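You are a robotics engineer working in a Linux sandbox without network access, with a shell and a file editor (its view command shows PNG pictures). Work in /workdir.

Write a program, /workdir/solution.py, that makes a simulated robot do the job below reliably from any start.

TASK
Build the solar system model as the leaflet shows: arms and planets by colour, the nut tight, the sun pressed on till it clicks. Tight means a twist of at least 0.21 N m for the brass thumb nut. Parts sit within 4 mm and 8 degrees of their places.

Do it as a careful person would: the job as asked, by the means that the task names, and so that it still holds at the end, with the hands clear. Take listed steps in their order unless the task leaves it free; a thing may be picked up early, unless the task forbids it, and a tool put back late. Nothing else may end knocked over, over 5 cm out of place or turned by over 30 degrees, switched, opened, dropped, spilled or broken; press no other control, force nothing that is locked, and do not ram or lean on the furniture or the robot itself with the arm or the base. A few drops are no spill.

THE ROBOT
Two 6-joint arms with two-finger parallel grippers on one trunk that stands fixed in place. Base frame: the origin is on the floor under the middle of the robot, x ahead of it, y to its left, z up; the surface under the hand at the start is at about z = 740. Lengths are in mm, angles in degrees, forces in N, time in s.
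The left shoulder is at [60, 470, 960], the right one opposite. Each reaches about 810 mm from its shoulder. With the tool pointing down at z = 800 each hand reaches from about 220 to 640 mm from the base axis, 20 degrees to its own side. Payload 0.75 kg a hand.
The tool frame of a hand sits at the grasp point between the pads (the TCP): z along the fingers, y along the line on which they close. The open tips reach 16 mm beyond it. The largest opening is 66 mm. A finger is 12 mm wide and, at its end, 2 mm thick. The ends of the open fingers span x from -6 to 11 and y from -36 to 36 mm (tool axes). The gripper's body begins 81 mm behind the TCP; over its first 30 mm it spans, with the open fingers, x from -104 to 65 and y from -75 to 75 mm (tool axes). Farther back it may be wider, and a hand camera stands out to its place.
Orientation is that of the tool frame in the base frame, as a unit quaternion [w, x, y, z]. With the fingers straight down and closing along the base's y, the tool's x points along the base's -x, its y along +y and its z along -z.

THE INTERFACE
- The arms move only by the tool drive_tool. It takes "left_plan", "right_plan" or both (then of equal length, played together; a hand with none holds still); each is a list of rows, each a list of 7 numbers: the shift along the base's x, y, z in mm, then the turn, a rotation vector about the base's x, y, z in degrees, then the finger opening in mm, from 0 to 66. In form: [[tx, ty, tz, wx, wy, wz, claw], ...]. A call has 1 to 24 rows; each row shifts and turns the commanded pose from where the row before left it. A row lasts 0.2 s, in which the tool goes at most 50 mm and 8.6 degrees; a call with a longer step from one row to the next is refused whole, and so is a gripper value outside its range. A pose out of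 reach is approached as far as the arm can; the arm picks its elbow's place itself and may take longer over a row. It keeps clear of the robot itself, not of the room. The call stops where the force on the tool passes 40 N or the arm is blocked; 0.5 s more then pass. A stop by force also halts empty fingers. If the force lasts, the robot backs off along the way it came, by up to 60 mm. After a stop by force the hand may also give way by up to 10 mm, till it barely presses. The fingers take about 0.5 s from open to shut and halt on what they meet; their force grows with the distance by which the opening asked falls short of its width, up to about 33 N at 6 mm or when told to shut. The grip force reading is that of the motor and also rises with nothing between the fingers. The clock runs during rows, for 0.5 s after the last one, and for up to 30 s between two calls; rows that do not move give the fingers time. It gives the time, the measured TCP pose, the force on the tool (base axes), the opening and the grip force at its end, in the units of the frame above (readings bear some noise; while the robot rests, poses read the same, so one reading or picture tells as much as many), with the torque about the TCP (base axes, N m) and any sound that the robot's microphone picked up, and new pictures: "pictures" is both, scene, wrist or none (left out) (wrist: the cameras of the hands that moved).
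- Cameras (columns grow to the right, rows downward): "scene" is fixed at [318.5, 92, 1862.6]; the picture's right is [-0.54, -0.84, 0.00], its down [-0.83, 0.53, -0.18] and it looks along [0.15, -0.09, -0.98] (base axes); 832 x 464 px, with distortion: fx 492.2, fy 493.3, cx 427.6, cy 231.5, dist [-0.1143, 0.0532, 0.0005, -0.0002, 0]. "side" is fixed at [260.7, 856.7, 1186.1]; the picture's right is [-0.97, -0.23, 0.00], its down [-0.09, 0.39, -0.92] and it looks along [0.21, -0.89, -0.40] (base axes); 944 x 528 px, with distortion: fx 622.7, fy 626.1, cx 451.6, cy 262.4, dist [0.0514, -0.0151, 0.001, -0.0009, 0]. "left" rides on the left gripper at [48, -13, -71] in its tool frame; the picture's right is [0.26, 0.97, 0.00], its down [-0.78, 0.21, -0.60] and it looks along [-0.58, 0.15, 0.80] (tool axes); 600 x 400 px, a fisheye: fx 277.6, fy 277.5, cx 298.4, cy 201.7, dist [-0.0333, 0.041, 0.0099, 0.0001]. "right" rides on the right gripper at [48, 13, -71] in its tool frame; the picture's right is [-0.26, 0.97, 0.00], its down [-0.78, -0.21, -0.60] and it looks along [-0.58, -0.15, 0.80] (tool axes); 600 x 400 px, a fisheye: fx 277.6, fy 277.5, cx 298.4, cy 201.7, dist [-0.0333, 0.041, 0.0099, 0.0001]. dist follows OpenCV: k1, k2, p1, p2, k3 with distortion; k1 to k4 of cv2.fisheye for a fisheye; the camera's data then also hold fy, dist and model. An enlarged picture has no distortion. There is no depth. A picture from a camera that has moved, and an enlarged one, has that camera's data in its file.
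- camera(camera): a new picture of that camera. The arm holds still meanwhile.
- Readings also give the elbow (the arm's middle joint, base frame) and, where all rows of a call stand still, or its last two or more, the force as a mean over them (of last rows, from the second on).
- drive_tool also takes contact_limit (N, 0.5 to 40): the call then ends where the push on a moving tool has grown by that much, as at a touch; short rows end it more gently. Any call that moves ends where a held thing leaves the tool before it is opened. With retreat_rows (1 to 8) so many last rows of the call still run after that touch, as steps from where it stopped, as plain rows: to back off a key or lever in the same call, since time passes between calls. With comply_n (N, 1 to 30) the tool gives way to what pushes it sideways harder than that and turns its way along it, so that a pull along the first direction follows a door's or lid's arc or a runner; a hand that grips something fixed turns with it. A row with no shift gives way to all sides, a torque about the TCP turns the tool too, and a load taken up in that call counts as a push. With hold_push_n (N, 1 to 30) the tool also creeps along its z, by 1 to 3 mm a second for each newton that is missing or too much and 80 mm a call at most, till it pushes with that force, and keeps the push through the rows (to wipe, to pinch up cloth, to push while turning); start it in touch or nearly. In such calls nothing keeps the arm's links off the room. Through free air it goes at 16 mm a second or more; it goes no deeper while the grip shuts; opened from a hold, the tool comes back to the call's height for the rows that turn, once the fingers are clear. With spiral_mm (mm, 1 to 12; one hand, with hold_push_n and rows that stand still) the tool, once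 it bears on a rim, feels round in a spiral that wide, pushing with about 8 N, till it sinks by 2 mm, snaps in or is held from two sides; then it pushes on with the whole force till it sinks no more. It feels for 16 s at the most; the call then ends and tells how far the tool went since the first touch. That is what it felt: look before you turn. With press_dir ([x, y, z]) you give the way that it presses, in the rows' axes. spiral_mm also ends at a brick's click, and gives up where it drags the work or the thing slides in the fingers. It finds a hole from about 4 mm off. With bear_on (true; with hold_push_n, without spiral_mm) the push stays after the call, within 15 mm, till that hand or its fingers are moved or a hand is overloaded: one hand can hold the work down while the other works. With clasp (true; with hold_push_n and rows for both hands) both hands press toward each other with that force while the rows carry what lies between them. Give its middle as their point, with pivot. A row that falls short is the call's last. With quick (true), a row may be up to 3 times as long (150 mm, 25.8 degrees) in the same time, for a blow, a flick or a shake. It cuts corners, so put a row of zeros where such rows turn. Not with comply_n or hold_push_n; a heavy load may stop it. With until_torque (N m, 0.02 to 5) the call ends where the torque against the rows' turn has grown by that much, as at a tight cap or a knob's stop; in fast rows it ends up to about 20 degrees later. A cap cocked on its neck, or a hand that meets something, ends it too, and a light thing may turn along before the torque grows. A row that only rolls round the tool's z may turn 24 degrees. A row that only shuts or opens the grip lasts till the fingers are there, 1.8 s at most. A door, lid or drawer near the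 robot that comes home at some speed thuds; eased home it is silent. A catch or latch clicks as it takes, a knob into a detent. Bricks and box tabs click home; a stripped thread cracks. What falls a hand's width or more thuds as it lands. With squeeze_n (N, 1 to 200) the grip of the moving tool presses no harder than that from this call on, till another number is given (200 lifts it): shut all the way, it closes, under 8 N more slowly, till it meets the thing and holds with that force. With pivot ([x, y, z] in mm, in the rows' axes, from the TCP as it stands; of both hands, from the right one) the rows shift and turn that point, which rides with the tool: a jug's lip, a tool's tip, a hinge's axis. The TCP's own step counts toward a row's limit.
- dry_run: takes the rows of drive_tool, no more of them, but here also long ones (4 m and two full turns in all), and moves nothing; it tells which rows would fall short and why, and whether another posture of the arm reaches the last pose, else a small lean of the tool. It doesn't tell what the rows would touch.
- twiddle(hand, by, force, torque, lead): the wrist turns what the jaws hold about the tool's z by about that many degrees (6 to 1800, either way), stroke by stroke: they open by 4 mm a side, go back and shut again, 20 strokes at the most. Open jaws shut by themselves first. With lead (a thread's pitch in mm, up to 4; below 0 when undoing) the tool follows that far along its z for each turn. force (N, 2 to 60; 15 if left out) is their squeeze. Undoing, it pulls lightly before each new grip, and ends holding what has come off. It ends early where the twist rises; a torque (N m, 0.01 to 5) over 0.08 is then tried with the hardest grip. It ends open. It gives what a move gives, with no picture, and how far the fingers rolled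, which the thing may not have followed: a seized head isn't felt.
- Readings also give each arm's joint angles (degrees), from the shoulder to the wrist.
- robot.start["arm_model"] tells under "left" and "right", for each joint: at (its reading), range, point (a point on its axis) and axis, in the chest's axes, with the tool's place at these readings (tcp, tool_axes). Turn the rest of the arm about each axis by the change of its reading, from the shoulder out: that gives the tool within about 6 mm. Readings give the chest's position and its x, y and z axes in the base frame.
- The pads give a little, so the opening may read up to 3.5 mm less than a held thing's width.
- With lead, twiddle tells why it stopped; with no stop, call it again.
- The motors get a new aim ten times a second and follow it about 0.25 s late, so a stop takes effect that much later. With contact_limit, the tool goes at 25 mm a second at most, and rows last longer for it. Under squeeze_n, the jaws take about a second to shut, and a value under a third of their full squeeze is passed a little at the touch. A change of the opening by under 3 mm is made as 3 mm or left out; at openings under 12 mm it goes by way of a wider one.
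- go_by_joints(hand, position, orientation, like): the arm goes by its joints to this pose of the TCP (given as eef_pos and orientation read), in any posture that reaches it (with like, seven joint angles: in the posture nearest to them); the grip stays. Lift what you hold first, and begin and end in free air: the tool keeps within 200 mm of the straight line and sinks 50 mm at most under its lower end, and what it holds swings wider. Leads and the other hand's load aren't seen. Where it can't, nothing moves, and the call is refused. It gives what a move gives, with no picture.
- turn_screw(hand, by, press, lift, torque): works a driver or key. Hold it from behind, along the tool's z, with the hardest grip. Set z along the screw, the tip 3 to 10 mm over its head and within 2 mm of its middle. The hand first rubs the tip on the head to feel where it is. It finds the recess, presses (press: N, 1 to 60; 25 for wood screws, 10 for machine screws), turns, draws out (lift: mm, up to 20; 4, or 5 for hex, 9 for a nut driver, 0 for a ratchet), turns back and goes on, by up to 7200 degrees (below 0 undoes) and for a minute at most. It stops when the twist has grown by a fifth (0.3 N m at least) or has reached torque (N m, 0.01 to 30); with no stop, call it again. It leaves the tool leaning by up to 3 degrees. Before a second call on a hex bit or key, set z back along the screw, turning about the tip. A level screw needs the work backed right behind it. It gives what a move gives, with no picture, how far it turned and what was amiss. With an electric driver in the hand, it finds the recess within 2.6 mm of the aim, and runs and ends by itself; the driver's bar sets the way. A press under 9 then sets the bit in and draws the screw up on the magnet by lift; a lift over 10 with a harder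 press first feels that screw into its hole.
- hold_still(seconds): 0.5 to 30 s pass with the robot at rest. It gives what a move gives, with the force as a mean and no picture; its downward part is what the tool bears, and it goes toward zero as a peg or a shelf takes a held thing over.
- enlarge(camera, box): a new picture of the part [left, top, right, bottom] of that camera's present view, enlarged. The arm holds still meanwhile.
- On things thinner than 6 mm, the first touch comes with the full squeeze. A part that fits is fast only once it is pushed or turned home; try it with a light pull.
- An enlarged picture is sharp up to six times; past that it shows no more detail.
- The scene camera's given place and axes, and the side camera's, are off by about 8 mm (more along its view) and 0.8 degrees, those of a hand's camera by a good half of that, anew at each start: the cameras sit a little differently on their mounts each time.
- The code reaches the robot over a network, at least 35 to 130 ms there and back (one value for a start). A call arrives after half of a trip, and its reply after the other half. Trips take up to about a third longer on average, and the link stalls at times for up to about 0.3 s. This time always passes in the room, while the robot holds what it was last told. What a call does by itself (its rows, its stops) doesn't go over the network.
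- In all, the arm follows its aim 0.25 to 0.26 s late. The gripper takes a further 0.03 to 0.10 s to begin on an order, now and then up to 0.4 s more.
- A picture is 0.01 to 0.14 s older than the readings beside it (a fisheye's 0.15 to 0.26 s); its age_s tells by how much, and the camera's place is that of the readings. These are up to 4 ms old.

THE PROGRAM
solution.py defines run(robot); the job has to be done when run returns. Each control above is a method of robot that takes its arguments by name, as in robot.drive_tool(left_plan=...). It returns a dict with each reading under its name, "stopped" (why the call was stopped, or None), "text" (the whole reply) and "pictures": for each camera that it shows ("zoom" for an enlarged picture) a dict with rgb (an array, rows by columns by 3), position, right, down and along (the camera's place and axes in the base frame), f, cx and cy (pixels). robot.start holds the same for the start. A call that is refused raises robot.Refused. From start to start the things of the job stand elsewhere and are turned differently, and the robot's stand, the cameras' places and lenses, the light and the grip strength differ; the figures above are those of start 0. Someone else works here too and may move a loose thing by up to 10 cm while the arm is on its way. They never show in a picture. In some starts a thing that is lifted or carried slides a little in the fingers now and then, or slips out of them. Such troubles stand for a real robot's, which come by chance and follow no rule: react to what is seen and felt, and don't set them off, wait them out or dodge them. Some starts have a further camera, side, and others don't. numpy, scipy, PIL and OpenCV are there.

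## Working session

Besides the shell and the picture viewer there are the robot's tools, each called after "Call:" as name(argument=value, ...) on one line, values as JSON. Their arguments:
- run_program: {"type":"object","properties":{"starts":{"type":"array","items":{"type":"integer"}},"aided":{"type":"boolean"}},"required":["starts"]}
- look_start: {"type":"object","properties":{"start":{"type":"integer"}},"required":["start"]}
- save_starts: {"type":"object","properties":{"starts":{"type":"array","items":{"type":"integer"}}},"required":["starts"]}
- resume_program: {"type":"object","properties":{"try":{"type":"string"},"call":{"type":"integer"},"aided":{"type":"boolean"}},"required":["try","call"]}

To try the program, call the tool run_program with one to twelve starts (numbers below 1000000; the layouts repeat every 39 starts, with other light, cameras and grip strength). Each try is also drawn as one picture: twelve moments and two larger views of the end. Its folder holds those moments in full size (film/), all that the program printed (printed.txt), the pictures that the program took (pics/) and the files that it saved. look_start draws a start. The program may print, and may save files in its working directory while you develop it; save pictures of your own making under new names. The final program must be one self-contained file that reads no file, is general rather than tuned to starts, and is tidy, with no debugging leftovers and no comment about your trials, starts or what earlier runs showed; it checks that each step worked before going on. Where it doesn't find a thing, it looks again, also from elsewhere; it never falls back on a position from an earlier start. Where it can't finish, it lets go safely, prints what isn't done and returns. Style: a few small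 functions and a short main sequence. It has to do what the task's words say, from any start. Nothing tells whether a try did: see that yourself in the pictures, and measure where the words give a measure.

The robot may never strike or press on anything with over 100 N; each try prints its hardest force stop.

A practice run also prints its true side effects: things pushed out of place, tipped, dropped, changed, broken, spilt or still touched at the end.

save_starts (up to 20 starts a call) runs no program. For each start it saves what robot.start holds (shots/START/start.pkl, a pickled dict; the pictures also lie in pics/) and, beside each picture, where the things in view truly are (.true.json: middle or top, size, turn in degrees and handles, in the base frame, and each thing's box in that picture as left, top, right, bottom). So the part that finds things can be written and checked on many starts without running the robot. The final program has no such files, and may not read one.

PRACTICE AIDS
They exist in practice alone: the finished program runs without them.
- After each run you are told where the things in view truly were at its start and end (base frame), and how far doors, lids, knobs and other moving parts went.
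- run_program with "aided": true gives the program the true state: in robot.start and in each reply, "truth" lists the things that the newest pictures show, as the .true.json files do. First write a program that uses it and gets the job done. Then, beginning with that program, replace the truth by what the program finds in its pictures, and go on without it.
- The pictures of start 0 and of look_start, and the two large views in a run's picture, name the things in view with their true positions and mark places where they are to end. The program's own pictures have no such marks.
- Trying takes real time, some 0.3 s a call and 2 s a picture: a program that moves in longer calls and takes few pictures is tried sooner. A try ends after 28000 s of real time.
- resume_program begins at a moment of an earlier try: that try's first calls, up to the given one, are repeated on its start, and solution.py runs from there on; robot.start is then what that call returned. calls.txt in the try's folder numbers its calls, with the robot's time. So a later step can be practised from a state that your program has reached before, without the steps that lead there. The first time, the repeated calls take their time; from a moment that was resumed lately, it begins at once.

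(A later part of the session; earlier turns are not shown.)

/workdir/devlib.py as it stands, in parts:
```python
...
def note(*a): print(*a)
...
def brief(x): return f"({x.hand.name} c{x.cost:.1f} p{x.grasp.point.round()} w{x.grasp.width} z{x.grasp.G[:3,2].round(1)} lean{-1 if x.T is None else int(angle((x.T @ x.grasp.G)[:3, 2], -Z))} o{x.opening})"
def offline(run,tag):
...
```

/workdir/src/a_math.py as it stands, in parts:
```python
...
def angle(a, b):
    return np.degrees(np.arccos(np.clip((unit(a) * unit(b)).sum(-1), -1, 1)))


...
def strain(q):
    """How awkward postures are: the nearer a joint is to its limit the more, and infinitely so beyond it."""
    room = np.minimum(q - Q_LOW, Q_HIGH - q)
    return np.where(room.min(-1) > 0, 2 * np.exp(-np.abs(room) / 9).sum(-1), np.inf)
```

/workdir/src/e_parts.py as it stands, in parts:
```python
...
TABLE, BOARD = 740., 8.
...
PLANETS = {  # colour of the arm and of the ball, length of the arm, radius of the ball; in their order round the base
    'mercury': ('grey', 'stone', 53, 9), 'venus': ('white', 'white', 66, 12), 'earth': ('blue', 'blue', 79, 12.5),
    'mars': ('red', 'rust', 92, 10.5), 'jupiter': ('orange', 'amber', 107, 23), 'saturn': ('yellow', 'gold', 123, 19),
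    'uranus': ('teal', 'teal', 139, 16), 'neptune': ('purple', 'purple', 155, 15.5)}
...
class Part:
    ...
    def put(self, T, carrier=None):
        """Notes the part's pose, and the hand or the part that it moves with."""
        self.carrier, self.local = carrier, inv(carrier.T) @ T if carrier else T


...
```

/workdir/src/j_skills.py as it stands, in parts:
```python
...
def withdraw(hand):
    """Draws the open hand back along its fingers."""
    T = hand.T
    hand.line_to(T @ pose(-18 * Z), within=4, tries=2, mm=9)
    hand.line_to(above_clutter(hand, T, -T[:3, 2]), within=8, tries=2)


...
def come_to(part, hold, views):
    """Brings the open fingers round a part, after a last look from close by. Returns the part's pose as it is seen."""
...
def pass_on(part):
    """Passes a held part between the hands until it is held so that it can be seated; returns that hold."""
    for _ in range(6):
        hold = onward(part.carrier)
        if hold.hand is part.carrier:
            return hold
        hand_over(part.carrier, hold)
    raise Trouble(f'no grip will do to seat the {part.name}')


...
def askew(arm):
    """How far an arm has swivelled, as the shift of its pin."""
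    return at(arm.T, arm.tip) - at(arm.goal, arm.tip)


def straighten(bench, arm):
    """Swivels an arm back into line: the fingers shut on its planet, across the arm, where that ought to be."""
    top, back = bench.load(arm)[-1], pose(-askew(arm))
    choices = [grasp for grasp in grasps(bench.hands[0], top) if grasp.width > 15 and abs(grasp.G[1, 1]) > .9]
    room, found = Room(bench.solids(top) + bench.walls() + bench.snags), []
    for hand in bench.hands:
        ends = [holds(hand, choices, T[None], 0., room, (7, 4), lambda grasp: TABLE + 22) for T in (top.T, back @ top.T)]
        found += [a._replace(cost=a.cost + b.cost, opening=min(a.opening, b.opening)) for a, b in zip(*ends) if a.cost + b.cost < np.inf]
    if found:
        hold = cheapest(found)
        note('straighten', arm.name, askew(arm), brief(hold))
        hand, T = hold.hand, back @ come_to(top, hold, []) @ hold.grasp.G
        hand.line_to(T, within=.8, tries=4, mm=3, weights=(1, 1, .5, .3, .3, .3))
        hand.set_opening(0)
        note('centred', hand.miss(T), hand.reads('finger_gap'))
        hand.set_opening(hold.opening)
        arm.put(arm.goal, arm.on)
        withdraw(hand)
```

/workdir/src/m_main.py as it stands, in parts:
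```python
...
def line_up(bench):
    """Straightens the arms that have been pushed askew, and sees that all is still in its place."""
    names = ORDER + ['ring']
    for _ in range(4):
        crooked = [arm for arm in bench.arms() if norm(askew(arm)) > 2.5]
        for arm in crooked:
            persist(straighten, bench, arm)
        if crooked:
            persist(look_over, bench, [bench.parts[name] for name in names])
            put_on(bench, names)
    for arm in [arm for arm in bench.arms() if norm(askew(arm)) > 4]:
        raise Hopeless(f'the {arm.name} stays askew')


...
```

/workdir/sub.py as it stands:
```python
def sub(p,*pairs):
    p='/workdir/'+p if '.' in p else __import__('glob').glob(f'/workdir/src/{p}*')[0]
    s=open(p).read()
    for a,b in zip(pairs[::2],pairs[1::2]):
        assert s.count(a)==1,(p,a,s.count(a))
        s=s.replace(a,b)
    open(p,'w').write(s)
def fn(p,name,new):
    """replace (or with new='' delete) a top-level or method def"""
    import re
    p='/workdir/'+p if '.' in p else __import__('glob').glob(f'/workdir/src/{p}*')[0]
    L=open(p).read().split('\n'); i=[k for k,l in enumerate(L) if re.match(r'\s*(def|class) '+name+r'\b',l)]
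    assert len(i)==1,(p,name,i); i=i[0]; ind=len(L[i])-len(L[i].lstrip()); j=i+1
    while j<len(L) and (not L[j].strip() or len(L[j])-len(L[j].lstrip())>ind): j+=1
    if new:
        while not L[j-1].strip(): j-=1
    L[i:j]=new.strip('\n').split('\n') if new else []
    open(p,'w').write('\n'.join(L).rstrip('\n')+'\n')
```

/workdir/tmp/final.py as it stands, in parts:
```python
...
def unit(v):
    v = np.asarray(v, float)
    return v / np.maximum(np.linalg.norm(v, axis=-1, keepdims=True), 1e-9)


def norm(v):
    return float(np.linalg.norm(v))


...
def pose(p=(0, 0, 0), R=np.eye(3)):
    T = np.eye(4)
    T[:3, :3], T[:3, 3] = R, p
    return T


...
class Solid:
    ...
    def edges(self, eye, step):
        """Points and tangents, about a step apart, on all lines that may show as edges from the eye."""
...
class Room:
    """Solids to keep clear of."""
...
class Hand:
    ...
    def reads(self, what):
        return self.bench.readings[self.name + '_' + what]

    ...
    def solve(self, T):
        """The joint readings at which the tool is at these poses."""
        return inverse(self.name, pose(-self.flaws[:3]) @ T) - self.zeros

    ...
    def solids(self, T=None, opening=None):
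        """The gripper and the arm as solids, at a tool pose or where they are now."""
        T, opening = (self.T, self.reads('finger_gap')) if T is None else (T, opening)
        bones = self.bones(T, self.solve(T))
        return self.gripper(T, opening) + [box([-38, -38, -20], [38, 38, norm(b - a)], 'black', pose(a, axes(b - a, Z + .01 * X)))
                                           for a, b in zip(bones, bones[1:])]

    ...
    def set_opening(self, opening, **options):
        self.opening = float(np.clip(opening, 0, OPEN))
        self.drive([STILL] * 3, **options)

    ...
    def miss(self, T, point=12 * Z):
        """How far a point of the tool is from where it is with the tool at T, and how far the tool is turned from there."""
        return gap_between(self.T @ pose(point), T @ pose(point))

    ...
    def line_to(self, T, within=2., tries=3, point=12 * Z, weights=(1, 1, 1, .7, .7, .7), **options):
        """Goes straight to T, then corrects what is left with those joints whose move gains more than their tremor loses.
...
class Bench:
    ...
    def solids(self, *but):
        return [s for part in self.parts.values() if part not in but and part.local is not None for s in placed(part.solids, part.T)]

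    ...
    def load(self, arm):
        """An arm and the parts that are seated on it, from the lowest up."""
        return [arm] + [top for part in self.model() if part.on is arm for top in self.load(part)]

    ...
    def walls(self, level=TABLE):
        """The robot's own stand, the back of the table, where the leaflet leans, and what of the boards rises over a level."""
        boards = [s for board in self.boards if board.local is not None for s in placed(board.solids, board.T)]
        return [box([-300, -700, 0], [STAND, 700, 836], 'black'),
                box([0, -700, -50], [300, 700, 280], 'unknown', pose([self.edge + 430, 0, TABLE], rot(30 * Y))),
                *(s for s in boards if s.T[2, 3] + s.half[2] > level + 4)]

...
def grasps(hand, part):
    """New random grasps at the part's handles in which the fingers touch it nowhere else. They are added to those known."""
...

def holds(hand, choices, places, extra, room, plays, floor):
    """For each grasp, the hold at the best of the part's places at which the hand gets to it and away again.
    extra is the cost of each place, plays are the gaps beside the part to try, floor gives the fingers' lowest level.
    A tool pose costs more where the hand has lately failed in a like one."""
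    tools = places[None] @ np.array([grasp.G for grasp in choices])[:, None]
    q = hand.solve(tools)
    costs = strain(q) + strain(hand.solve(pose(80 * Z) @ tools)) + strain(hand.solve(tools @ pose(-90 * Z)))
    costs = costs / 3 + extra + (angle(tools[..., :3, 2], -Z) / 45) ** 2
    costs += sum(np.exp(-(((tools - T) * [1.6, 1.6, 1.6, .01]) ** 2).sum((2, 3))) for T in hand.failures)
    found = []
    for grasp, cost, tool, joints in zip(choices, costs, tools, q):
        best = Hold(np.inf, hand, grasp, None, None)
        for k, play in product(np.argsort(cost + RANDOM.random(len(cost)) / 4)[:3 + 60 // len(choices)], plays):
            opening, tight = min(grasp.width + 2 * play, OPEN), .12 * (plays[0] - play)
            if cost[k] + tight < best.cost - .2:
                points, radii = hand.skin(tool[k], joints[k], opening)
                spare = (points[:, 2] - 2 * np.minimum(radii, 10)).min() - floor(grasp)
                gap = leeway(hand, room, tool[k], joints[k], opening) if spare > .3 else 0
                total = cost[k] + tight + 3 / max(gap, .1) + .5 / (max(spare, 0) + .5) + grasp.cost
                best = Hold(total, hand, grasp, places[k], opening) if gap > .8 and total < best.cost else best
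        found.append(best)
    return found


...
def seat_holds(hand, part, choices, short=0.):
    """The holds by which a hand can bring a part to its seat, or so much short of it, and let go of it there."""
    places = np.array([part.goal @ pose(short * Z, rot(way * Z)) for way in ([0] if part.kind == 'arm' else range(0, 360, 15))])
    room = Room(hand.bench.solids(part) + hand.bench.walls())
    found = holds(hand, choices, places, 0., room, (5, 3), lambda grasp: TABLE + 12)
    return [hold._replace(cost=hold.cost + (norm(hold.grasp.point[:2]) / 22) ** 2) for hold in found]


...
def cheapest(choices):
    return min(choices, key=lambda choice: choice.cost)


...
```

```bash
cd /workdir && cat > tmp/e1.py <<'EOF'
from sub import *
fn('j_','straighten','''def straighten(bench, arm):
    """Swivels an arm back into line: the fingers shut on its planet, across the arm, a little beyond where that ought to be."""
    top, way = bench.load(arm)[-1], -unit(askew(arm))
    back = pose(way * min(1.6 * norm(askew(arm)), norm(askew(arm)) + 2.2))
    choices = [grasp for grasp in grasps(bench.hands[0], top) if grasp.width > 15 and abs(grasp.G[1, 1]) > .9]
    room, found = Room(bench.solids(top) + bench.walls() + bench.snags), []
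    for hand in bench.hands:
        ends = [holds(hand, choices, T[None], 0., room, (7, 4), lambda grasp: TABLE + 22) for T in (top.T, back @ top.T)]
        found += [a._replace(cost=a.cost + b.cost, opening=min(a.opening, b.opening)) for a, b in zip(*ends) if a.cost + b.cost < np.inf]
    if found:
        hold = cheapest(found)
        note('straighten', arm.name, askew(arm), brief(hold))
        hand, T = hold.hand, back @ come_to(top, hold, []) @ hold.grasp.G
        hand.line_to(T, within=.8, tries=4, mm=3, weights=(1, 1, .5, .3, .3, .3))
        hand.set_opening(0)
        hand.line_to(pose(way * (hand.miss(T)[:3] @ way)) @ hand.T, within=1, tries=3, mm=3, weights=(1, 1, 1, .2, .2, .2))
        note('centred', hand.miss(T), hand.miss(T)[:3] @ way, hand.reads('finger_gap'))
        hand.set_opening(hold.opening)
        arm.put(arm.goal, arm.on)
        withdraw(hand)
''')
sub('m_',"    for _ in range(4):\n        crooked","    for _ in range(6):\n        crooked")
EOF
PYTHONPATH=. python3 tmp/e1.py; W=170 ./lv 044_start119 680 1230 "REPLY drive_tool None|locate base"
```

```text
680 pic 92 left
680 pic 93 right
680 handover look [0 0.7 0.4 -0.9 0.1 0.5]
685 close in [-0.2 -1.6 2.3 -0.3 0.1 0.1]
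689 gap 11.30 12 [-1.7 1.6 -3 -0.7 1 -2 ]
693 ONWARD 1.90 (left c3.9 p[21 0 5.] w12 z[0.7 0 -0.7] lean42 o22)
714 pic 94 left
714 pic 95 right
714 support 0.68 [0.6 0.4 -0.4 0 0 -0.2]
714 measure 0.44 [1.4 -0.4 1.2 1.2 2.8 -0.3] [0 -2.2 32.8] 1
714 leeway 1.62
719 hover 0.66 [0.2 -0.1 3.5]
721 entry [1.5 -2.1 3.5]
721 pic 96 left
721 pic 97 right
721 support 0.63 [-0.5 0.1 -0.8 0.1 0 0 ]
721 measure 0.45 [0.1 -0.3 -0.1 -0.8 0.1 0.1] [2 -2.8 18.9] 1
721 leeway 1.15
723 hover 0.86 [0.1 0.6 0.5]
724 entry [0.6 -0.9 -0.7]
727 pushed [1.2 -1.6 13.5]
728 pic 98 left
728 pic 99 right
728 support 0.64 [0.4 -0.2 -0.5 0.1 0 0 ]
728 measure 0.48 [-0.2 0.2 0.7 1.5 1.9 -0.6] [0.6 0.8 15.6] 1
728 leeway 1.41
736 hover 1.66 [0.7 -1.2 3.6]
738 entry [1.6 -3 0.5]
748 REPLY drive_tool stopped in row 3 (left hand): it sank and bears again, or is held from two sides
750 pushed [7.4 -5.6 7.4]
751 pic 100 left
751 pic 101 right
751 support 0.56 [0.1 0.1 -0.6 0.1 0 0 ]
751 measure 0.41 [5.8 2.7 10.7 70.4 -2.5 -12.2] [13.5 13.8 27.4] 0
751 TROUBLE the mars arm has shifted in the fingers
779 pic 102 right
779 ONWARD 7.34 (right c4.3 p[35 0 5.] w12 z[-0.1 0 -1 ] lean8 o22)
792 TROUBLE the right hand has no free way
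818 pic 103 right
818 ONWARD 7.20 (right c3.9 p[35 0 5.] w12 z[-0.2 0 -1 ] lean10 o22)
836 pic 104 right
836 pic 105 left
836 handover look [-5.5 3.7 3 -8.2 62.4 30.5]
836 TROUBLE the mars arm has shifted in the fingers
860 pic 106 right
871 set down mars arm [406.9 440.9 781.7] 65 [-0.8 -0.9 1.2 0.1 0.4 0.2]
878 pic 107 left
882 pic 108 left
882 locate mars arm 2 0.31 [415 444.2 751.1] 21 31.83
888 pic 109 left
888 locate mars arm 3 0.30 [415.3 443.4 750.5] 10 1.06
888 PLAN mars arm 1519 8.41 (left c3.3 p[20 0 5.] w12 z[0.7 0 -0.8] lean30 o30) (left c5.6 p[20 0 5.] w12 z[0.7 0 -0.8] lean40 o22)
910 pic 110 left
910 last look 0.70 [-0.4 -0.1 -0.3 -0.1 -0.1 0.1]
913 close in [0 0.5 0.7 0.4 0.1 0 ]
914 gap 10.90 12 [0.4 1.5 1.1 0.6 0 0 ]
917 STATE mars_arm_picked
917 ONWARD 2.16 (left c4.2 p[20 0 5.] w12 z[0.7 0 -0.8] lean40 o22)
938 pic 111 left
938 pic 112 right
938 support 0.61 [0.2 0.6 -1 0 0 0.3]
938 measure 0.12 [0.9 -0.7 0 0 -0.1 -0.2] [3.5 -0.5 41.5] 2
938 leeway -0.32
946 hover 1.96 [-0.2 0.7 -2.5]
947 entry [0.2 -0.3 -3.4]
950 pushed [2 -1.5 8.9]
951 pic 113 left
951 pic 114 right
951 support 0.62 [-0.2 0 -1.1 0.1 -0.1 0.1]
951 measure 0.22 [-0.7 0.7 2.4 3.1 6.8 -0.8] [-0.8 -0.1 13.3] 2
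951 leeway -0.24
958 hover 0.85 [-0.4 -0.7 2.3]
959 entry [1 -2 2.7]
962 pushed [3 -4 15.3]
964 pic 115 left
964 pic 116 right
964 support 0.64 [-0.2 0 -1 0.1 0 0 ]
964 measure 0.19 [105.7 -25 -3.4 -7.8 -4.2 -171.3] [106.6 -28.7 12 ] 1
964 TROUBLE the mars arm has shifted in the fingers
990 pic 117 right
990 ONWARD 4.81 (right c2.0 p[9 0 5.] w12 z[0 0 -1.] lean0 o22)
1016 pic 118 right
1016 pic 119 left
1016 handover look [-51.7 69.1 7.3 128.5 113.4 29.8]
1016 TROUBLE the mars arm has shifted in the fingers
1039 pic 120 right
1039 ONWARD 4.73 (right c1.9 p[3 0 5.] w12 z[0 0 -1.] lean0 o22)
1056 pic 121 right
1056 pic 122 left
1056 handover look [-0.1 20.7 17.8 7.5 -2.1 -7.7]
1056 TROUBLE the mars arm has shifted in the fingers
1079 pic 123 right
1092 set down mars arm [406 441.2 777 ] 140 [0.1 -1.1 3.5 -0.3 0.2 -0.4]
1101 pic 124 left
1105 pic 125 left
1105 locate mars arm 2 0.27 [407.5 438.3 750.9] 10 26.37
1112 pic 126 left
1112 locate mars arm 3 0.27 [407.5 438.4 751 ] 10 0.25
1112 PLAN mars arm 1022 7.32 (left c1.5 p[20 0 5.] w12 z[0.6 0 -0.8] lean27 o30) (left c6.3 p[20 0 5.] w12 z[0.6 0 -0.8] lean37 o22)
1125 pic 127 left
1125 last look 0.87 [-0.2 -0.1 0 0.1 0.6 0.1]
1128 close in [-0.4 0.6 0 0.2 0.3 -0.1]
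1129 gap 10.90 12 [-0.2 0.7 0.5 0.1 0.3 0 ]
1132 STATE mars_arm_picked
1132 ONWARD 3.31 (left c5.3 p[20 0 5.] w12 z[0.6 0 -0.8] lean37 o22)
1155 pic 128 left
1155 pic 129 right
1155 support 0.67 [0.7 0.1 -0.2 0.1 0 -0.1]
1155 measure 0.29 [-0.1 -0.1 -0.1 -0.4 0.7 -0.4] [-2.1 -1.7 32.3] 1
1155 leeway 1.10
1163 hover 1.48 [1.4 0.1 2.8]
1165 entry [1 -0.8 -1.9]
1167 pushed [3.1 -1.8 10.7]
1169 pic 130 left
1169 pic 131 right
1169 support 0.63 [0 0.1 -0.3 0.1 0.1 0.1]
1169 measure 0.47 [-0.8 0.3 3.5 2.5 9.2 -0.5] [-1.3 0.3 13.8] 1
1169 leeway 0.19
1176 hover 2.81 [-2.8 0.1 2.1]
1178 entry [-0.9 -2 2.7]
1181 pushed [0.4 -4.4 15.3]
1182 pic 132 left
1182 pic 133 right
1182 support 0.67 [-0.6 1 -0.5 0.1 0.1 0.8]
1182 measure 0.36 [0.7 -0.1 0.1 0 0.3 0.1] [0.4 -5.5 15.9] 1
1182 leeway 0.72
1190 hover 4.25 [2.3 3.4 -0.4]
1192 pic 134 left
1192 pic 135 right
1192 support 0.65 [-0.1 0.2 -0.5 0.1 0.1 0 ]
1192 measure 0.29 [-0.5 -0.2 1.7 1 4.4 0.2] [1 4.1 24.4] 1
1192 TROUBLE the mars arm has shifted in the fingers
1218 pic 136 right
1218 ONWARD 4.15 (left c6.2 p[20 0 5.] w12 z[0.8 0 -0.6] lean52 o22)
```

```bash
cd /workdir && sed -n 60,132p src/a_math.py; cat > tmp/ev7.py <<'EOF'
from tmp.ev import *
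rows=[]
for run in RUNS:
    b=offline(run,'located'); H={h.name:h for h in b.hands}; ep=None; pic=None
    for l in open(f'/workdir/runs/{run}/log.txt'):
        w=l.split()[3:]
        if not w: continue
        if w[0]=='pic': pic=int(w[1])
        if w[0]=='hover':
            if ep is None:
                d=load(f'/workdir/runs/{run}/v{pic:03d}.pkl'); (nm,hn),=[(k,c) for k,c in d['carriers'].items() if c in H]
                q=H[hn].solve(d['tools'][hn]); ep=dict(run=run,nm=nm,hand=hn,q=q,strain=float(strain(q)),lean=angle(d['tools'][hn][:3,2],-Z),n=0,miss=[])
            ep['n']+=1; ep['miss'].append(float(w[1]))
        if ep and w[0] in('CHECK','TROUBLE'):
            ep['ok']=w[0]=='CHECK'; rows.append(ep); ep=None
pickle.dump(rows,open('tmp/ins.pkl','wb'))
def table(key,edges,sel=lambda r:True):
    for a,b in zip(edges,edges[1:]):
        R=[r for r in rows if a<=key(r)<b and sel(r)]
        if R: print(f'  {a}-{b}: n={len(R)} fail={np.mean([not r["ok"] for r in R]):.2f} hovers={np.mean([r["n"] for r in R]):.2f} miss={np.mean([r["miss"][0] for r in R]):.2f}')
print('strain'); table(lambda r:r['strain'],[0,.2,.5,1,2,3,5,99])
print('elbow'); table(lambda r:r['q'][2],[-99,20,30,40,50,60,80,200])
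print('lean'); table(lambda r:r['lean'],[0,10,20,30,40,50,60,100])
for k in ('arm','sun','nut','disc','ring'): print(k); table(lambda r:0,[0,1],lambda r:r['nm'].endswith(k))
print('balls'); table(lambda r:r['lean'],[0,15,30,45,100],lambda r:r['nm'] in PLANETS)
for r in rows:
    if not r['ok']: print(r['run'],r['nm'],r['hand'],r['q'].round(),round(r['strain'],1),int(r['lean']),r['miss'])
EOF
./py tmp/ev7.py
```

```text
def axes(z, x):
    """Right-handed frame with this z axis and its x axis as near to x as can be."""
    z = unit(z)
    y = unit(np.cross(z, x))
    return np.stack(np.broadcast_arrays(np.cross(y, z), y, z), -1)


def heading(degrees):
    return np.array([np.cos(np.radians(degrees)), np.sin(np.radians(degrees)), 0.])


def bearing(v):
    return float(np.degrees(np.arctan2(v[1], v[0])))


def angle(a, b):
    return np.degrees(np.arccos(np.clip((unit(a) * unit(b)).sum(-1), -1, 1)))


def nudge(T, d):
    """T shifted by d[:3] and turned about its own origin by d[3:], both in the outer frame's axes."""
    return pose(T[:3, 3] + d[:3], rot(d[3:6]) @ T[:3, :3])


def gap_between(A, B):
    """The nudge that takes pose A to pose B."""
    return np.r_[B[:3, 3] - A[:3, 3], rotvec(B[:3, :3] @ A[:3, :3].T)]


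# ---------------------------------------------------------------- kinematics
SIDE = {'left': -1, 'right': 1}
UPPER, FORE, HAND, ELBOW_SET = 305.9, 300., 199.6, 11.31
Q_LOW = np.array([-120, -95, 22, -165, 10, -171.])
Q_HIGH = np.array([120, 68, 150, 165, 122, 171.])


def shoulder(hand):
    return np.array([60., -470. * SIDE[hand], 960.])


def links(hand, q, flaws=[np.eye(4)] * 6):
    """The frames of the six joints and of the tool; flaws shift and turn each joint out of its place."""
    s, T, frames = SIDE[hand], pose(shoulder(hand)), []
    turns = (s * q[0] * Z, (q[1] + ELBOW_SET) * Y, (q[2] - ELBOW_SET) * Y, s * q[3] * Z, q[4] * Y, s * q[5] * Z)
    for flaw, turned, length in zip(flaws, turns, (0, UPPER, FORE, 0, 0, HAND)):
        frames.append(T @ flaw @ turn(turned))
        T = frames[-1] @ pose(length * Z)
    return frames + [T]


def forward(hand, q):
    return links(hand, q)[-1]


def inverse(hand, T):
    """Joint angles for tool poses, with the elbow up and the wrist not flipped; the arm is stretched for those out of reach."""
    s = SIDE[hand]
    x, y, z = np.moveaxis(T[..., :3, 3] - HAND * T[..., :3, 2] - shoulder(hand), -1, 0)
    c = np.clip((x * x + y * y + z * z - UPPER ** 2 - FORE ** 2) / (2 * UPPER * FORE), -1, 1)
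    swing, bend = np.arctan2(y, x), np.arccos(c)
    lift = np.arctan2(np.hypot(x, y), z) - np.arctan2(FORE * np.sin(bend), UPPER + FORE * c)
    back = Rotation.from_euler('zy', -np.stack([swing, lift + bend], -1).reshape(-1, 2)).as_matrix()
    M = back.reshape(T[..., :3, :3].shape) @ T[..., :3, :3]
    q = [s * swing, lift, bend, s * np.arctan2(M[..., 1, 2], M[..., 0, 2]), np.arccos(np.clip(M[..., 2, 2], -1, 1)),
         s * np.arctan2(M[..., 2, 1], -M[..., 2, 0])]
    return np.degrees(np.stack(q, -1)) + [0, -ELBOW_SET, ELBOW_SET, 0, 0, 0]


def strain(q):
    """How awkward postures are: the nearer a joint is to its limit the more, and infinitely so beyond it."""
    room = np.minimum(q - Q_LOW, Q_HIGH - q)
    return np.where(room.min(-1) > 0, 2 * np.exp(-np.abs(room) / 9).sum(-1), np.inf)
strain
  0-0.2: n=252 fail=0.06 hovers=1.64 miss=0.84
  0.2-0.5: n=90 fail=0.06 hovers=1.48 miss=1.20
  0.5-1: n=31 fail=0.03 hovers=1.26 miss=1.19
  1-2: n=19 fail=0.21 hovers=1.32 miss=1.15
  2-3: n=5 fail=0.20 hovers=2.00 miss=1.87
elbow
  20-30: n=1 fail=0.00 hovers=3.00 miss=4.78
  30-40: n=19 fail=0.26 hovers=1.47 miss=1.22
  40-50: n=42 fail=0.02 hovers=1.43 miss=1.35
  50-60: n=61 fail=0.05 hovers=1.39 miss=1.21
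  60-80: n=143 fail=0.04 hovers=1.43 miss=0.86
  80-200: n=131 fail=0.08 hovers=1.82 miss=0.81
lean
  0-10: n=229 fail=0.06 hovers=1.58 miss=0.87
  10-20: n=79 fail=0.06 hovers=1.62 miss=1.05
  20-30: n=38 fail=0.05 hovers=1.45 miss=1.08
  30-40: n=27 fail=0.11 hovers=1.37 miss=1.68
  40-50: n=11 fail=0.18 hovers=1.91 miss=0.83
  50-60: n=7 fail=0.00 hovers=1.71 miss=0.76
  60-100: n=6 fail=0.00 hovers=1.00 miss=0.72
arm
  0-1: n=170 fail=0.06 hovers=1.48 miss=0.90
sun
  0-1: n=22 fail=0.14 hovers=1.82 miss=1.01
nut
  0-1: n=20 fail=0.00 hovers=1.20 miss=1.00
disc
  0-1: n=20 fail=0.00 hovers=1.60 miss=1.04
ring
  0-1: n=16 fail=0.00 hovers=1.12 miss=1.08
balls
  0-15: n=100 fail=0.10 hovers=1.78 miss=0.94
  15-30: n=25 fail=0.04 hovers=1.72 miss=1.45
  30-45: n=18 fail=0.06 hovers=1.22 miss=1.14
  45-100: n=6 fail=0.00 hovers=2.00 miss=0.75
041_start43 saturn right [ 29.  16. 117.  43.  66. -44.] 0.1 38 [1.06]
041_start44 mars right [ 41.  32.  85.  -1.  60. -94.] 0.0 3 [0.83, 2.08, 1.35, 5.97, 5.03, 0.85, 0.8, 0.81]
041_start44 uranus right [ 56.  56.  43.   3.  52. -16.] 0.7 29 [0.77, 4.43, 3.5]
041_start47 sun left [  61.   37.   65.   -7.   72. -122.] 0.1 12 [2.17]
041_start49 earth arm right [ 53.  49.  60.  12.  54. 135.] 0.3 19 [1.27, 0.88, 0.56]
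041_start49 sun right [41. 33. 79. 42. 57. 98.] 0.1 39 [4.65]
041_start49 sun right [ 46.  30.  80.  24.  51. 120.] 0.1 28 [0.79, 1.93, 0.74, 1.06]
041_start52 venus right [52. 59. 33.  1. 73. 48.] 1.3 13 [0.77]
041_start80 venus arm right [ 43.  37.  79.  -1.  65. -32.] 0.1 2 [0.76, 0.66, 1.58, 10.2, 0.83, 0.54, 0.66, 0.62]
041_start80 venus arm right [ 42.  35.  84.   3.  59. -34.] 0.1 1 [0.21, 0.62, 1.0, 0.46]
041_start80 venus arm right [ 42.  33.  86.   2.  57. -33.] 0.1 3 [0.74, 0.61, 0.76, 1.83, 8.07, 0.71, 0.79, 0.89]
041_start80 venus arm right [ 39.  30.  94.  12.  45. -43.] 0.1 13 [0.58, 0.42, 0.56, 5.27, 0.64, 0.79]
041_start80 neptune right [63. 28. 89.  1. 61. 65.] 0.0 1 [0.86]
041_start81 neptune arm right [57. 48. 58.  9. 69. 94.] 0.3 5 [0.78, 0.86, 0.9]
041_start81 earth right [ 43.  28.  92.  13.  51. -65.] 0.0 9 [0.82, 1.34, 1.38]
041_start81 mercury right [ 63.  34.  82.  -4.  57. -99.] 0.1 7 [0.65]
041_start85 neptune right [ 66.  26.  93.  16.  59. -68.] 0.0 13 [1.15, 1.57, 0.76, 0.63, 0.57, 0.59, 0.72, 0.77]
044_start119 mars arm left [  65.   63.   39.  -39.   49. -116.] 1.5 42 [0.66, 0.86, 1.66]
044_start119 mars arm left [ 64.  63.  35. -36.  52.  60.] 1.7 40 [1.96, 0.85]
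044_start119 mars arm left [  64.   65.   33.  -32.   54. -123.] 2.1 37 [1.48, 2.81, 4.25]
044_start119 uranus right [ 62.  47.  54.   2.  68. -62.] 0.3 9 [0.85]
044_start17 mars arm right [54. 47. 61. -2. 70. -5.] 0.2 1 [2.08]
044_start19 earth arm right [ 57.  46.  63.   1.  69. 143.] 0.3 0 [1.65, 0.69]
044_start19 jupiter right [65. 24. 95.  9. 58. 89.] 0.0 7 [0.68, 0.9]
044_start19 jupiter right [ 72.  25.  93.  -7.  61. -91.] 0.0 6 [0.67, 1.4]
044_start86 mercury right [  52.   55.   38.    3.   82. -152.] 1.1 4 [3.55]
```

```bash
cd /workdir && cat > tmp/e1.py <<'EOF'
from sub import *
sub('h_',"def holds(hand, choices, places, extra, room, plays, floor):","def holds(hand, choices, places, extra, room, plays, floor, care=1):",
"    A tool pose costs more where the hand has lately failed in a like one.","    An awkward posture costs the more, the more care is asked for; so does a pose like one in which the hand has lately failed.",
"costs = strain(q) + strain(hand.solve(pose(80","costs = care * strain(q) + strain(hand.solve(pose(80",
"lambda grasp: TABLE + 12)","lambda grasp: TABLE + 12, 6)")
EOF
PYTHONPATH=. python3 tmp/e1.py; X="REPLY drive_tool None|locate base"; W=150 ./lv 044_start17 760 940 "$X"; echo; W=150 ./lv 044_start18 2235 2330 "$X"; echo; W=150 ./lv 044_start91 2215 2290 "$X"; echo;  W=150 ./lv 044_start124 2215 2270 "$X"
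```

```text
760 close in [-0.4 -1.6 -1.3 0.2 0.4 -0.1]
764 gap 8.80 10.00 [-0.2 0.1 1.3 0 1.3 0.1]
768 STATE mars_arm_picked
768 ONWARD 4.96 (right c2.0 p[7 0 5.] w12 z[0 0 -1.] lean1 o22)
781 pic 101 right
781 pic 102 left
781 handover look [-0.2 0.7 0.2 0.7 -0.2 -0.7]
785 close in [1 0.7 3.4 0.1 -0.2 0.4]
788 gap 10.80 12 [-0.1 0.5 -0.9 -1.1 -0.6 0 ]
792 ONWARD -0.71 (right c1.3 p[7 0 5.] w12 z[0 0 -1.] lean1 o22)
812 pic 103 right
812 pic 104 left
812 support 0.69 [0.2 0 -0.1 0 -0.1 -0.1]
812 measure 0.37 [0.5 -0.3 1.4 -0.9 -0.8 -0.3] [-0.4 -2 30.1] 1
812 leeway 2.04
820 hover 2.08 [-1.6 -1.2 2.5]
822 entry [-1.4 0 -0.4]
824 pushed [-1.3 0.2 14.5]
826 pic 105 right
826 pic 106 left
826 support 0.71 [0.2 -0.2 -0.2 0 -0.2 0 ]
826 measure 0.41 [15 16.6 2.7 -40.9 -65.3 1.7] [24.7 7.2 29.2] 0
826 TROUBLE the mars arm has shifted in the fingers
852 pic 107 left
852 ONWARD 5.40 (left c2.5 p[24 0 5.] w12 z[-0.3 0 -0.9] lean19 o22)
866 TROUBLE the left hand has no free way
889 pic 108 left
889 ONWARD 5.40 (left c2.5 p[24 0 5.] w12 z[-0.3 0 -0.9] lean19 o22)
904 pic 109 left
904 pic 110 right
904 handover look [-0.1 -0.1 0.2 -3.5 -0.6 1.8]
910 close in [0.5 -0.6 0.8 0.2 -0.3 0.3]
911 gap 9.40 12 [-1.1 1.8 2.1 0.3 0.5 0.1]
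916 ONWARD 0.36 (left c2.4 p[24 0 5.] w12 z[-0.3 0 -0.9] lean19 o22)
931 pic 111 left
931 pic 112 right
931 support 0.67 [-0.6 0.2 -0.4 0.1 -0.1 0.2]
931 measure 0.29 [-14.2 -13.3 27.2 25.4 86.4 -19.5] [-27.5 -6.1 68.7] 1
931 TROUBLE the mars arm has shifted in the fingers

2249 pic 241 right
2249 last look 0.88 [0 -0.4 0 -1.9 0.5 -0.5]
2253 close in [-1.4 -1.5 -0.4 -0.2 0.4 0 ]
2256 gap 54.20 56.80 [0 -0.4 -0.4 0.3 0.2 -0.3]
2259 STATE sun_picked
2259 ONWARD -1.55 (right c0.5 p[0 0 0.] w56.8 z[-0.1 -0.1 -1 ] lean8 o66.0)
2285 pic 242 right
2285 pic 243 left
2285 support 0.74 [0.7 0 -0.3 -0.1 -0.1 0.3]
2285 stem sun 4.47 0.05 2.76
2285 measure 0.51 [0.1 0.4 0.6 3.6 -12.6 17.4] [6.8 6.7 30.9] 1
2293 pic 244 left
2293 support 0.70 [0.1 -0.1 -0.4 -0.1 -0.1 0 ]
2293 stem sun 13.90 12.22 1.71
2293 measure 0.46 [0 0.2 -0.5 7 -11 -17.9] [6.8 6.6 31.6] 2
2293 TROUBLE the sun has shifted in the fingers
2323 pic 245 left
2323 ONWARD -1.56 (right c0.4 p[0 0 0.] w56.8 z[0.1 0 -1 ] lean5 o66.0)

2220 pic 234 right
2220 last look 0.66 [0 0 -0.3 -1.6 -0.9 -3.1]
2225 close in [1.3 3 2.8 0.4 -0.4 0.3]
2229 gap 54.30 56.80 [1.5 -2.5 -0.4 -0.1 -0.5 0.1]
2234 STATE sun_picked
2234 ONWARD -0.62 (right c1.4 p[0 0 0.] w56.8 z[-0.5 0.4 -0.7] lean42 o66.0)
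2255 pic 235 right
2255 pic 236 left
2255 support 0.62 [-0.2 -0.1 -1 0 0 -0.1]
2255 stem sun 11.43 5.97 32.29
2255 measure 0.62 [0 -0.8 0.7 27.1 -1.9 0.1] [1.5 17.3 33.6] 1
2265 pic 237 left
2265 support 0.62 [0.1 0.2 -1 0 0 0 ]
2265 stem sun 19.18 15.37 0.20
2265 measure 0.56 [-0.1 -0.5 0.9 23.1 -5.6 28.7] [-0.4 14.9 32.5] 2
2265 TROUBLE the sun has shifted in the fingers
2289 pic 238 left

2224 pic 220 right
2224 last look 0.77 [0 -0.2 0 -0.8 -0.5 -0.7]
2229 close in [-1.2 0.7 0.5 0.3 0.1 0.1]
2231 gap 54.30 56.80 [0 -1.4 -2.6 -0.1 -0.3 -0.4]
2235 STATE sun_picked
2235 ONWARD -0.31 (right c1.7 p[0 0 0.] w56.8 z[-0.7 -0.3 -0.7] lean49 o66.0)
2259 pic 221 right
2259 pic 222 left
2259 support 0.67 [0.1 0.5 -0.2 0 0.1 -0.2]
2259 stem sun 8.82 2.74 2.32
2259 measure 0.48 [0.9 -3.9 0.8 11.7 8.5 0.1] [-5 3.4 30.3] 1
2266 pic 223 left
2266 support 0.69 [0.3 -0.1 -0.4 0 0 -0.1]
2266 stem sun 17.12 10.95 1.48
2266 measure 0.52 [0.9 -3.9 0.9 12.6 9.4 0.1] [-5.7 4.1 30.7] 2
2266 TROUBLE the sun has shifted in the fingers
```

```bash
cd /workdir && ls runs/044_start86 | grep -v "^v[0-9]" | tr '\n' ' '; cat runs/044_start86/printed.txt; for s in runs/044_start*; do echo "$s $(grep -E ' twist ' $s/log.txt | awk '{printf "%s ", $5}' | cut -c1-100) | $(grep -E 'seen rise' $s/log.txt | cut -d']' -f2 | cut -c11-45 | tr '\n' ' ') | $(grep -c -i 'click' $s/log.txt)"; done
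```

```text
calls.txt film film.png log.txt pics printed.txt solution.py state_clamp_disc.pkl state_clamp_disc_picked.pkl state_earth.pkl state_earth_arm.pkl state_earth_arm_picked.pkl state_earth_picked.pkl state_jupiter.pkl state_jupiter_arm.pkl state_jupiter_arm_picked.pkl state_jupiter_picked.pkl state_located.pkl state_mars.pkl state_mars_arm.pkl state_mars_arm_picked.pkl state_mars_picked.pkl state_mercury.pkl state_mercury_arm.pkl state_mercury_arm_picked.pkl state_mercury_picked.pkl state_neptune.pkl state_neptune_arm.pkl state_neptune_arm_picked.pkl state_neptune_picked.pkl state_nut.pkl state_nut_picked.pkl state_ring.pkl state_ring_picked.pkl state_saturn.pkl state_saturn_arm.pkl state_saturn_arm_picked.pkl state_saturn_picked.pkl state_sun.pkl state_sun_picked.pkl state_survey.pkl state_uranus.pkl state_uranus_arm.pkl state_uranus_arm_picked.pkl state_uranus_picked.pkl state_venus.pkl state_venus_arm.pkl state_venus_arm_picked.pkl state_venus_picked.pkl swings.pkl The model is built.
runs/044_start114 0.01 0.09 0.04 0.02 0.02 0.03 0.02 0.03 0.03 0.10 0.09 0.04 0.01 0.04 0.03 -0.01 -0.01 0.04 0.23 0.3 |  nut 0.25 [ 0.  -0.1 -0.3  0.1 -0.2  sun 0.56 [-0.2 -0.1 -0.3  0.1 -0.4  | 0
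runs/044_start119 0.05 0.01 0.05 0.06 0.04 0.06 0.04 0.12 0.04 0.03 0.06 0.07 0.04 0.08 0.05 0.07 0.07 0.08 0.17 0.14  |  nut 0.51 [ 0.  -0.1 -0.2  0.  -0.2  sun 0.46 [-0.   0.3 -0.3 -0.  -0.4  | 0
runs/044_start124 0.08 0.05 0.12 0.10 0.08 0.07 0.08 0.08 0.09 0.07 0.13 0.16 0.11 0.10 0.10 0.13 0.12 0.09 0.17 0.15  |  nut 0.43 [-0.   0.  -0.2  0.1  0.1  sun 0.54 [-0.1  0.  -0.3 -0.  -0.   | 0
runs/044_start14  |  | 0
runs/044_start15 0.06 0.06 0.02 0.11 0.13 0.21 0.18 0.26 0.14 0.12 0.16 0.12 0.14 0.14 0.22 0.25 0.21 0.13 0.07 0.13  |  nut 0.27 [ 0.  -0.1 -0.3  0.  -0.1  sun 0.55 [-0.1  0.  -0.6 -0.7 -0.2  | 0
runs/044_start17 0.06 0.20 0.16 0.21 0.18 0.18 0.18 0.27 0.26 0.03 0.06 0.08 0.14 0.16 0.16 0.23 0.28 0.31 0.21 0.09  |  nut 0.21 [ 0.2 -0.  -0.4  0.3 -0.3  sun 0.62 [-0.2 -0.1 -0.2 -0.  -0.2  | 0
runs/044_start18 0.16 0.08 0.05 0.02 0.07 0.11 0.13 0.21 0.18 0.20 0.28 0.26 0.23 0.28 0.21 0.20 0.06 0.10 0.26 0.30  |  nut 0.23 [ 0.   0.  -0.3  0.5  0.   sun 0.52 [-0.1  0.2 -0.5 -0.4 -0.5  | 0
runs/044_start19 0.07 0.12 0.14 0.19 0.26 0.25 0.29 0.33 0.34 0.22 0.14 0.19 0.27 0.30 0.32 0.34 0.05 0.19 0.07 0.13  |  nut 0.21 [ 0.   0.1 -0.3  0.4 -0.3  sun 0.56 [-0.2 -0.  -0.4  0.  -0.   | 0
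runs/044_start86 0.12 0.09 0.15 0.15 0.23 0.18 0.18 0.26 0.25 0.20 0.29 0.30 0.37 0.34 0.14 0.20 0.12 0.11 0.25 0.41  |  nut 0.16 [ 0.  -0.2 -0.2  0.1 -0.1  sun 0.51 [ 0.   0.  -0.3 -2.6 -3.2  | 0
runs/044_start89 0.14 0.18 0.14 0.16 0.20 0.15 0.13 0.13 0.07 0.20 0.24 0.27 0.31 0.33 0.36 0.30 0.34 0.31 0.14 0.22  |  nut 0.22 [-0.  -0.1 -0.2  0.3  0.1  sun 0.48 [-0.1  0.3 -0.3 -0.1 -0.2  | 0
runs/044_start91 0.16 0.33 0.13 0.22 0.13 0.18 0.14 0.17 0.24 0.19 0.25 0.24 0.14 0.23 0.09 0.21 0.21 0.25 0.28 0.22  |  nut 0.45 [-0.1 -0.  -0.3  0.2 -0.1  sun 0.64 [ 0.1  0.1 -0.3 -0.1 -0.   | 0
```

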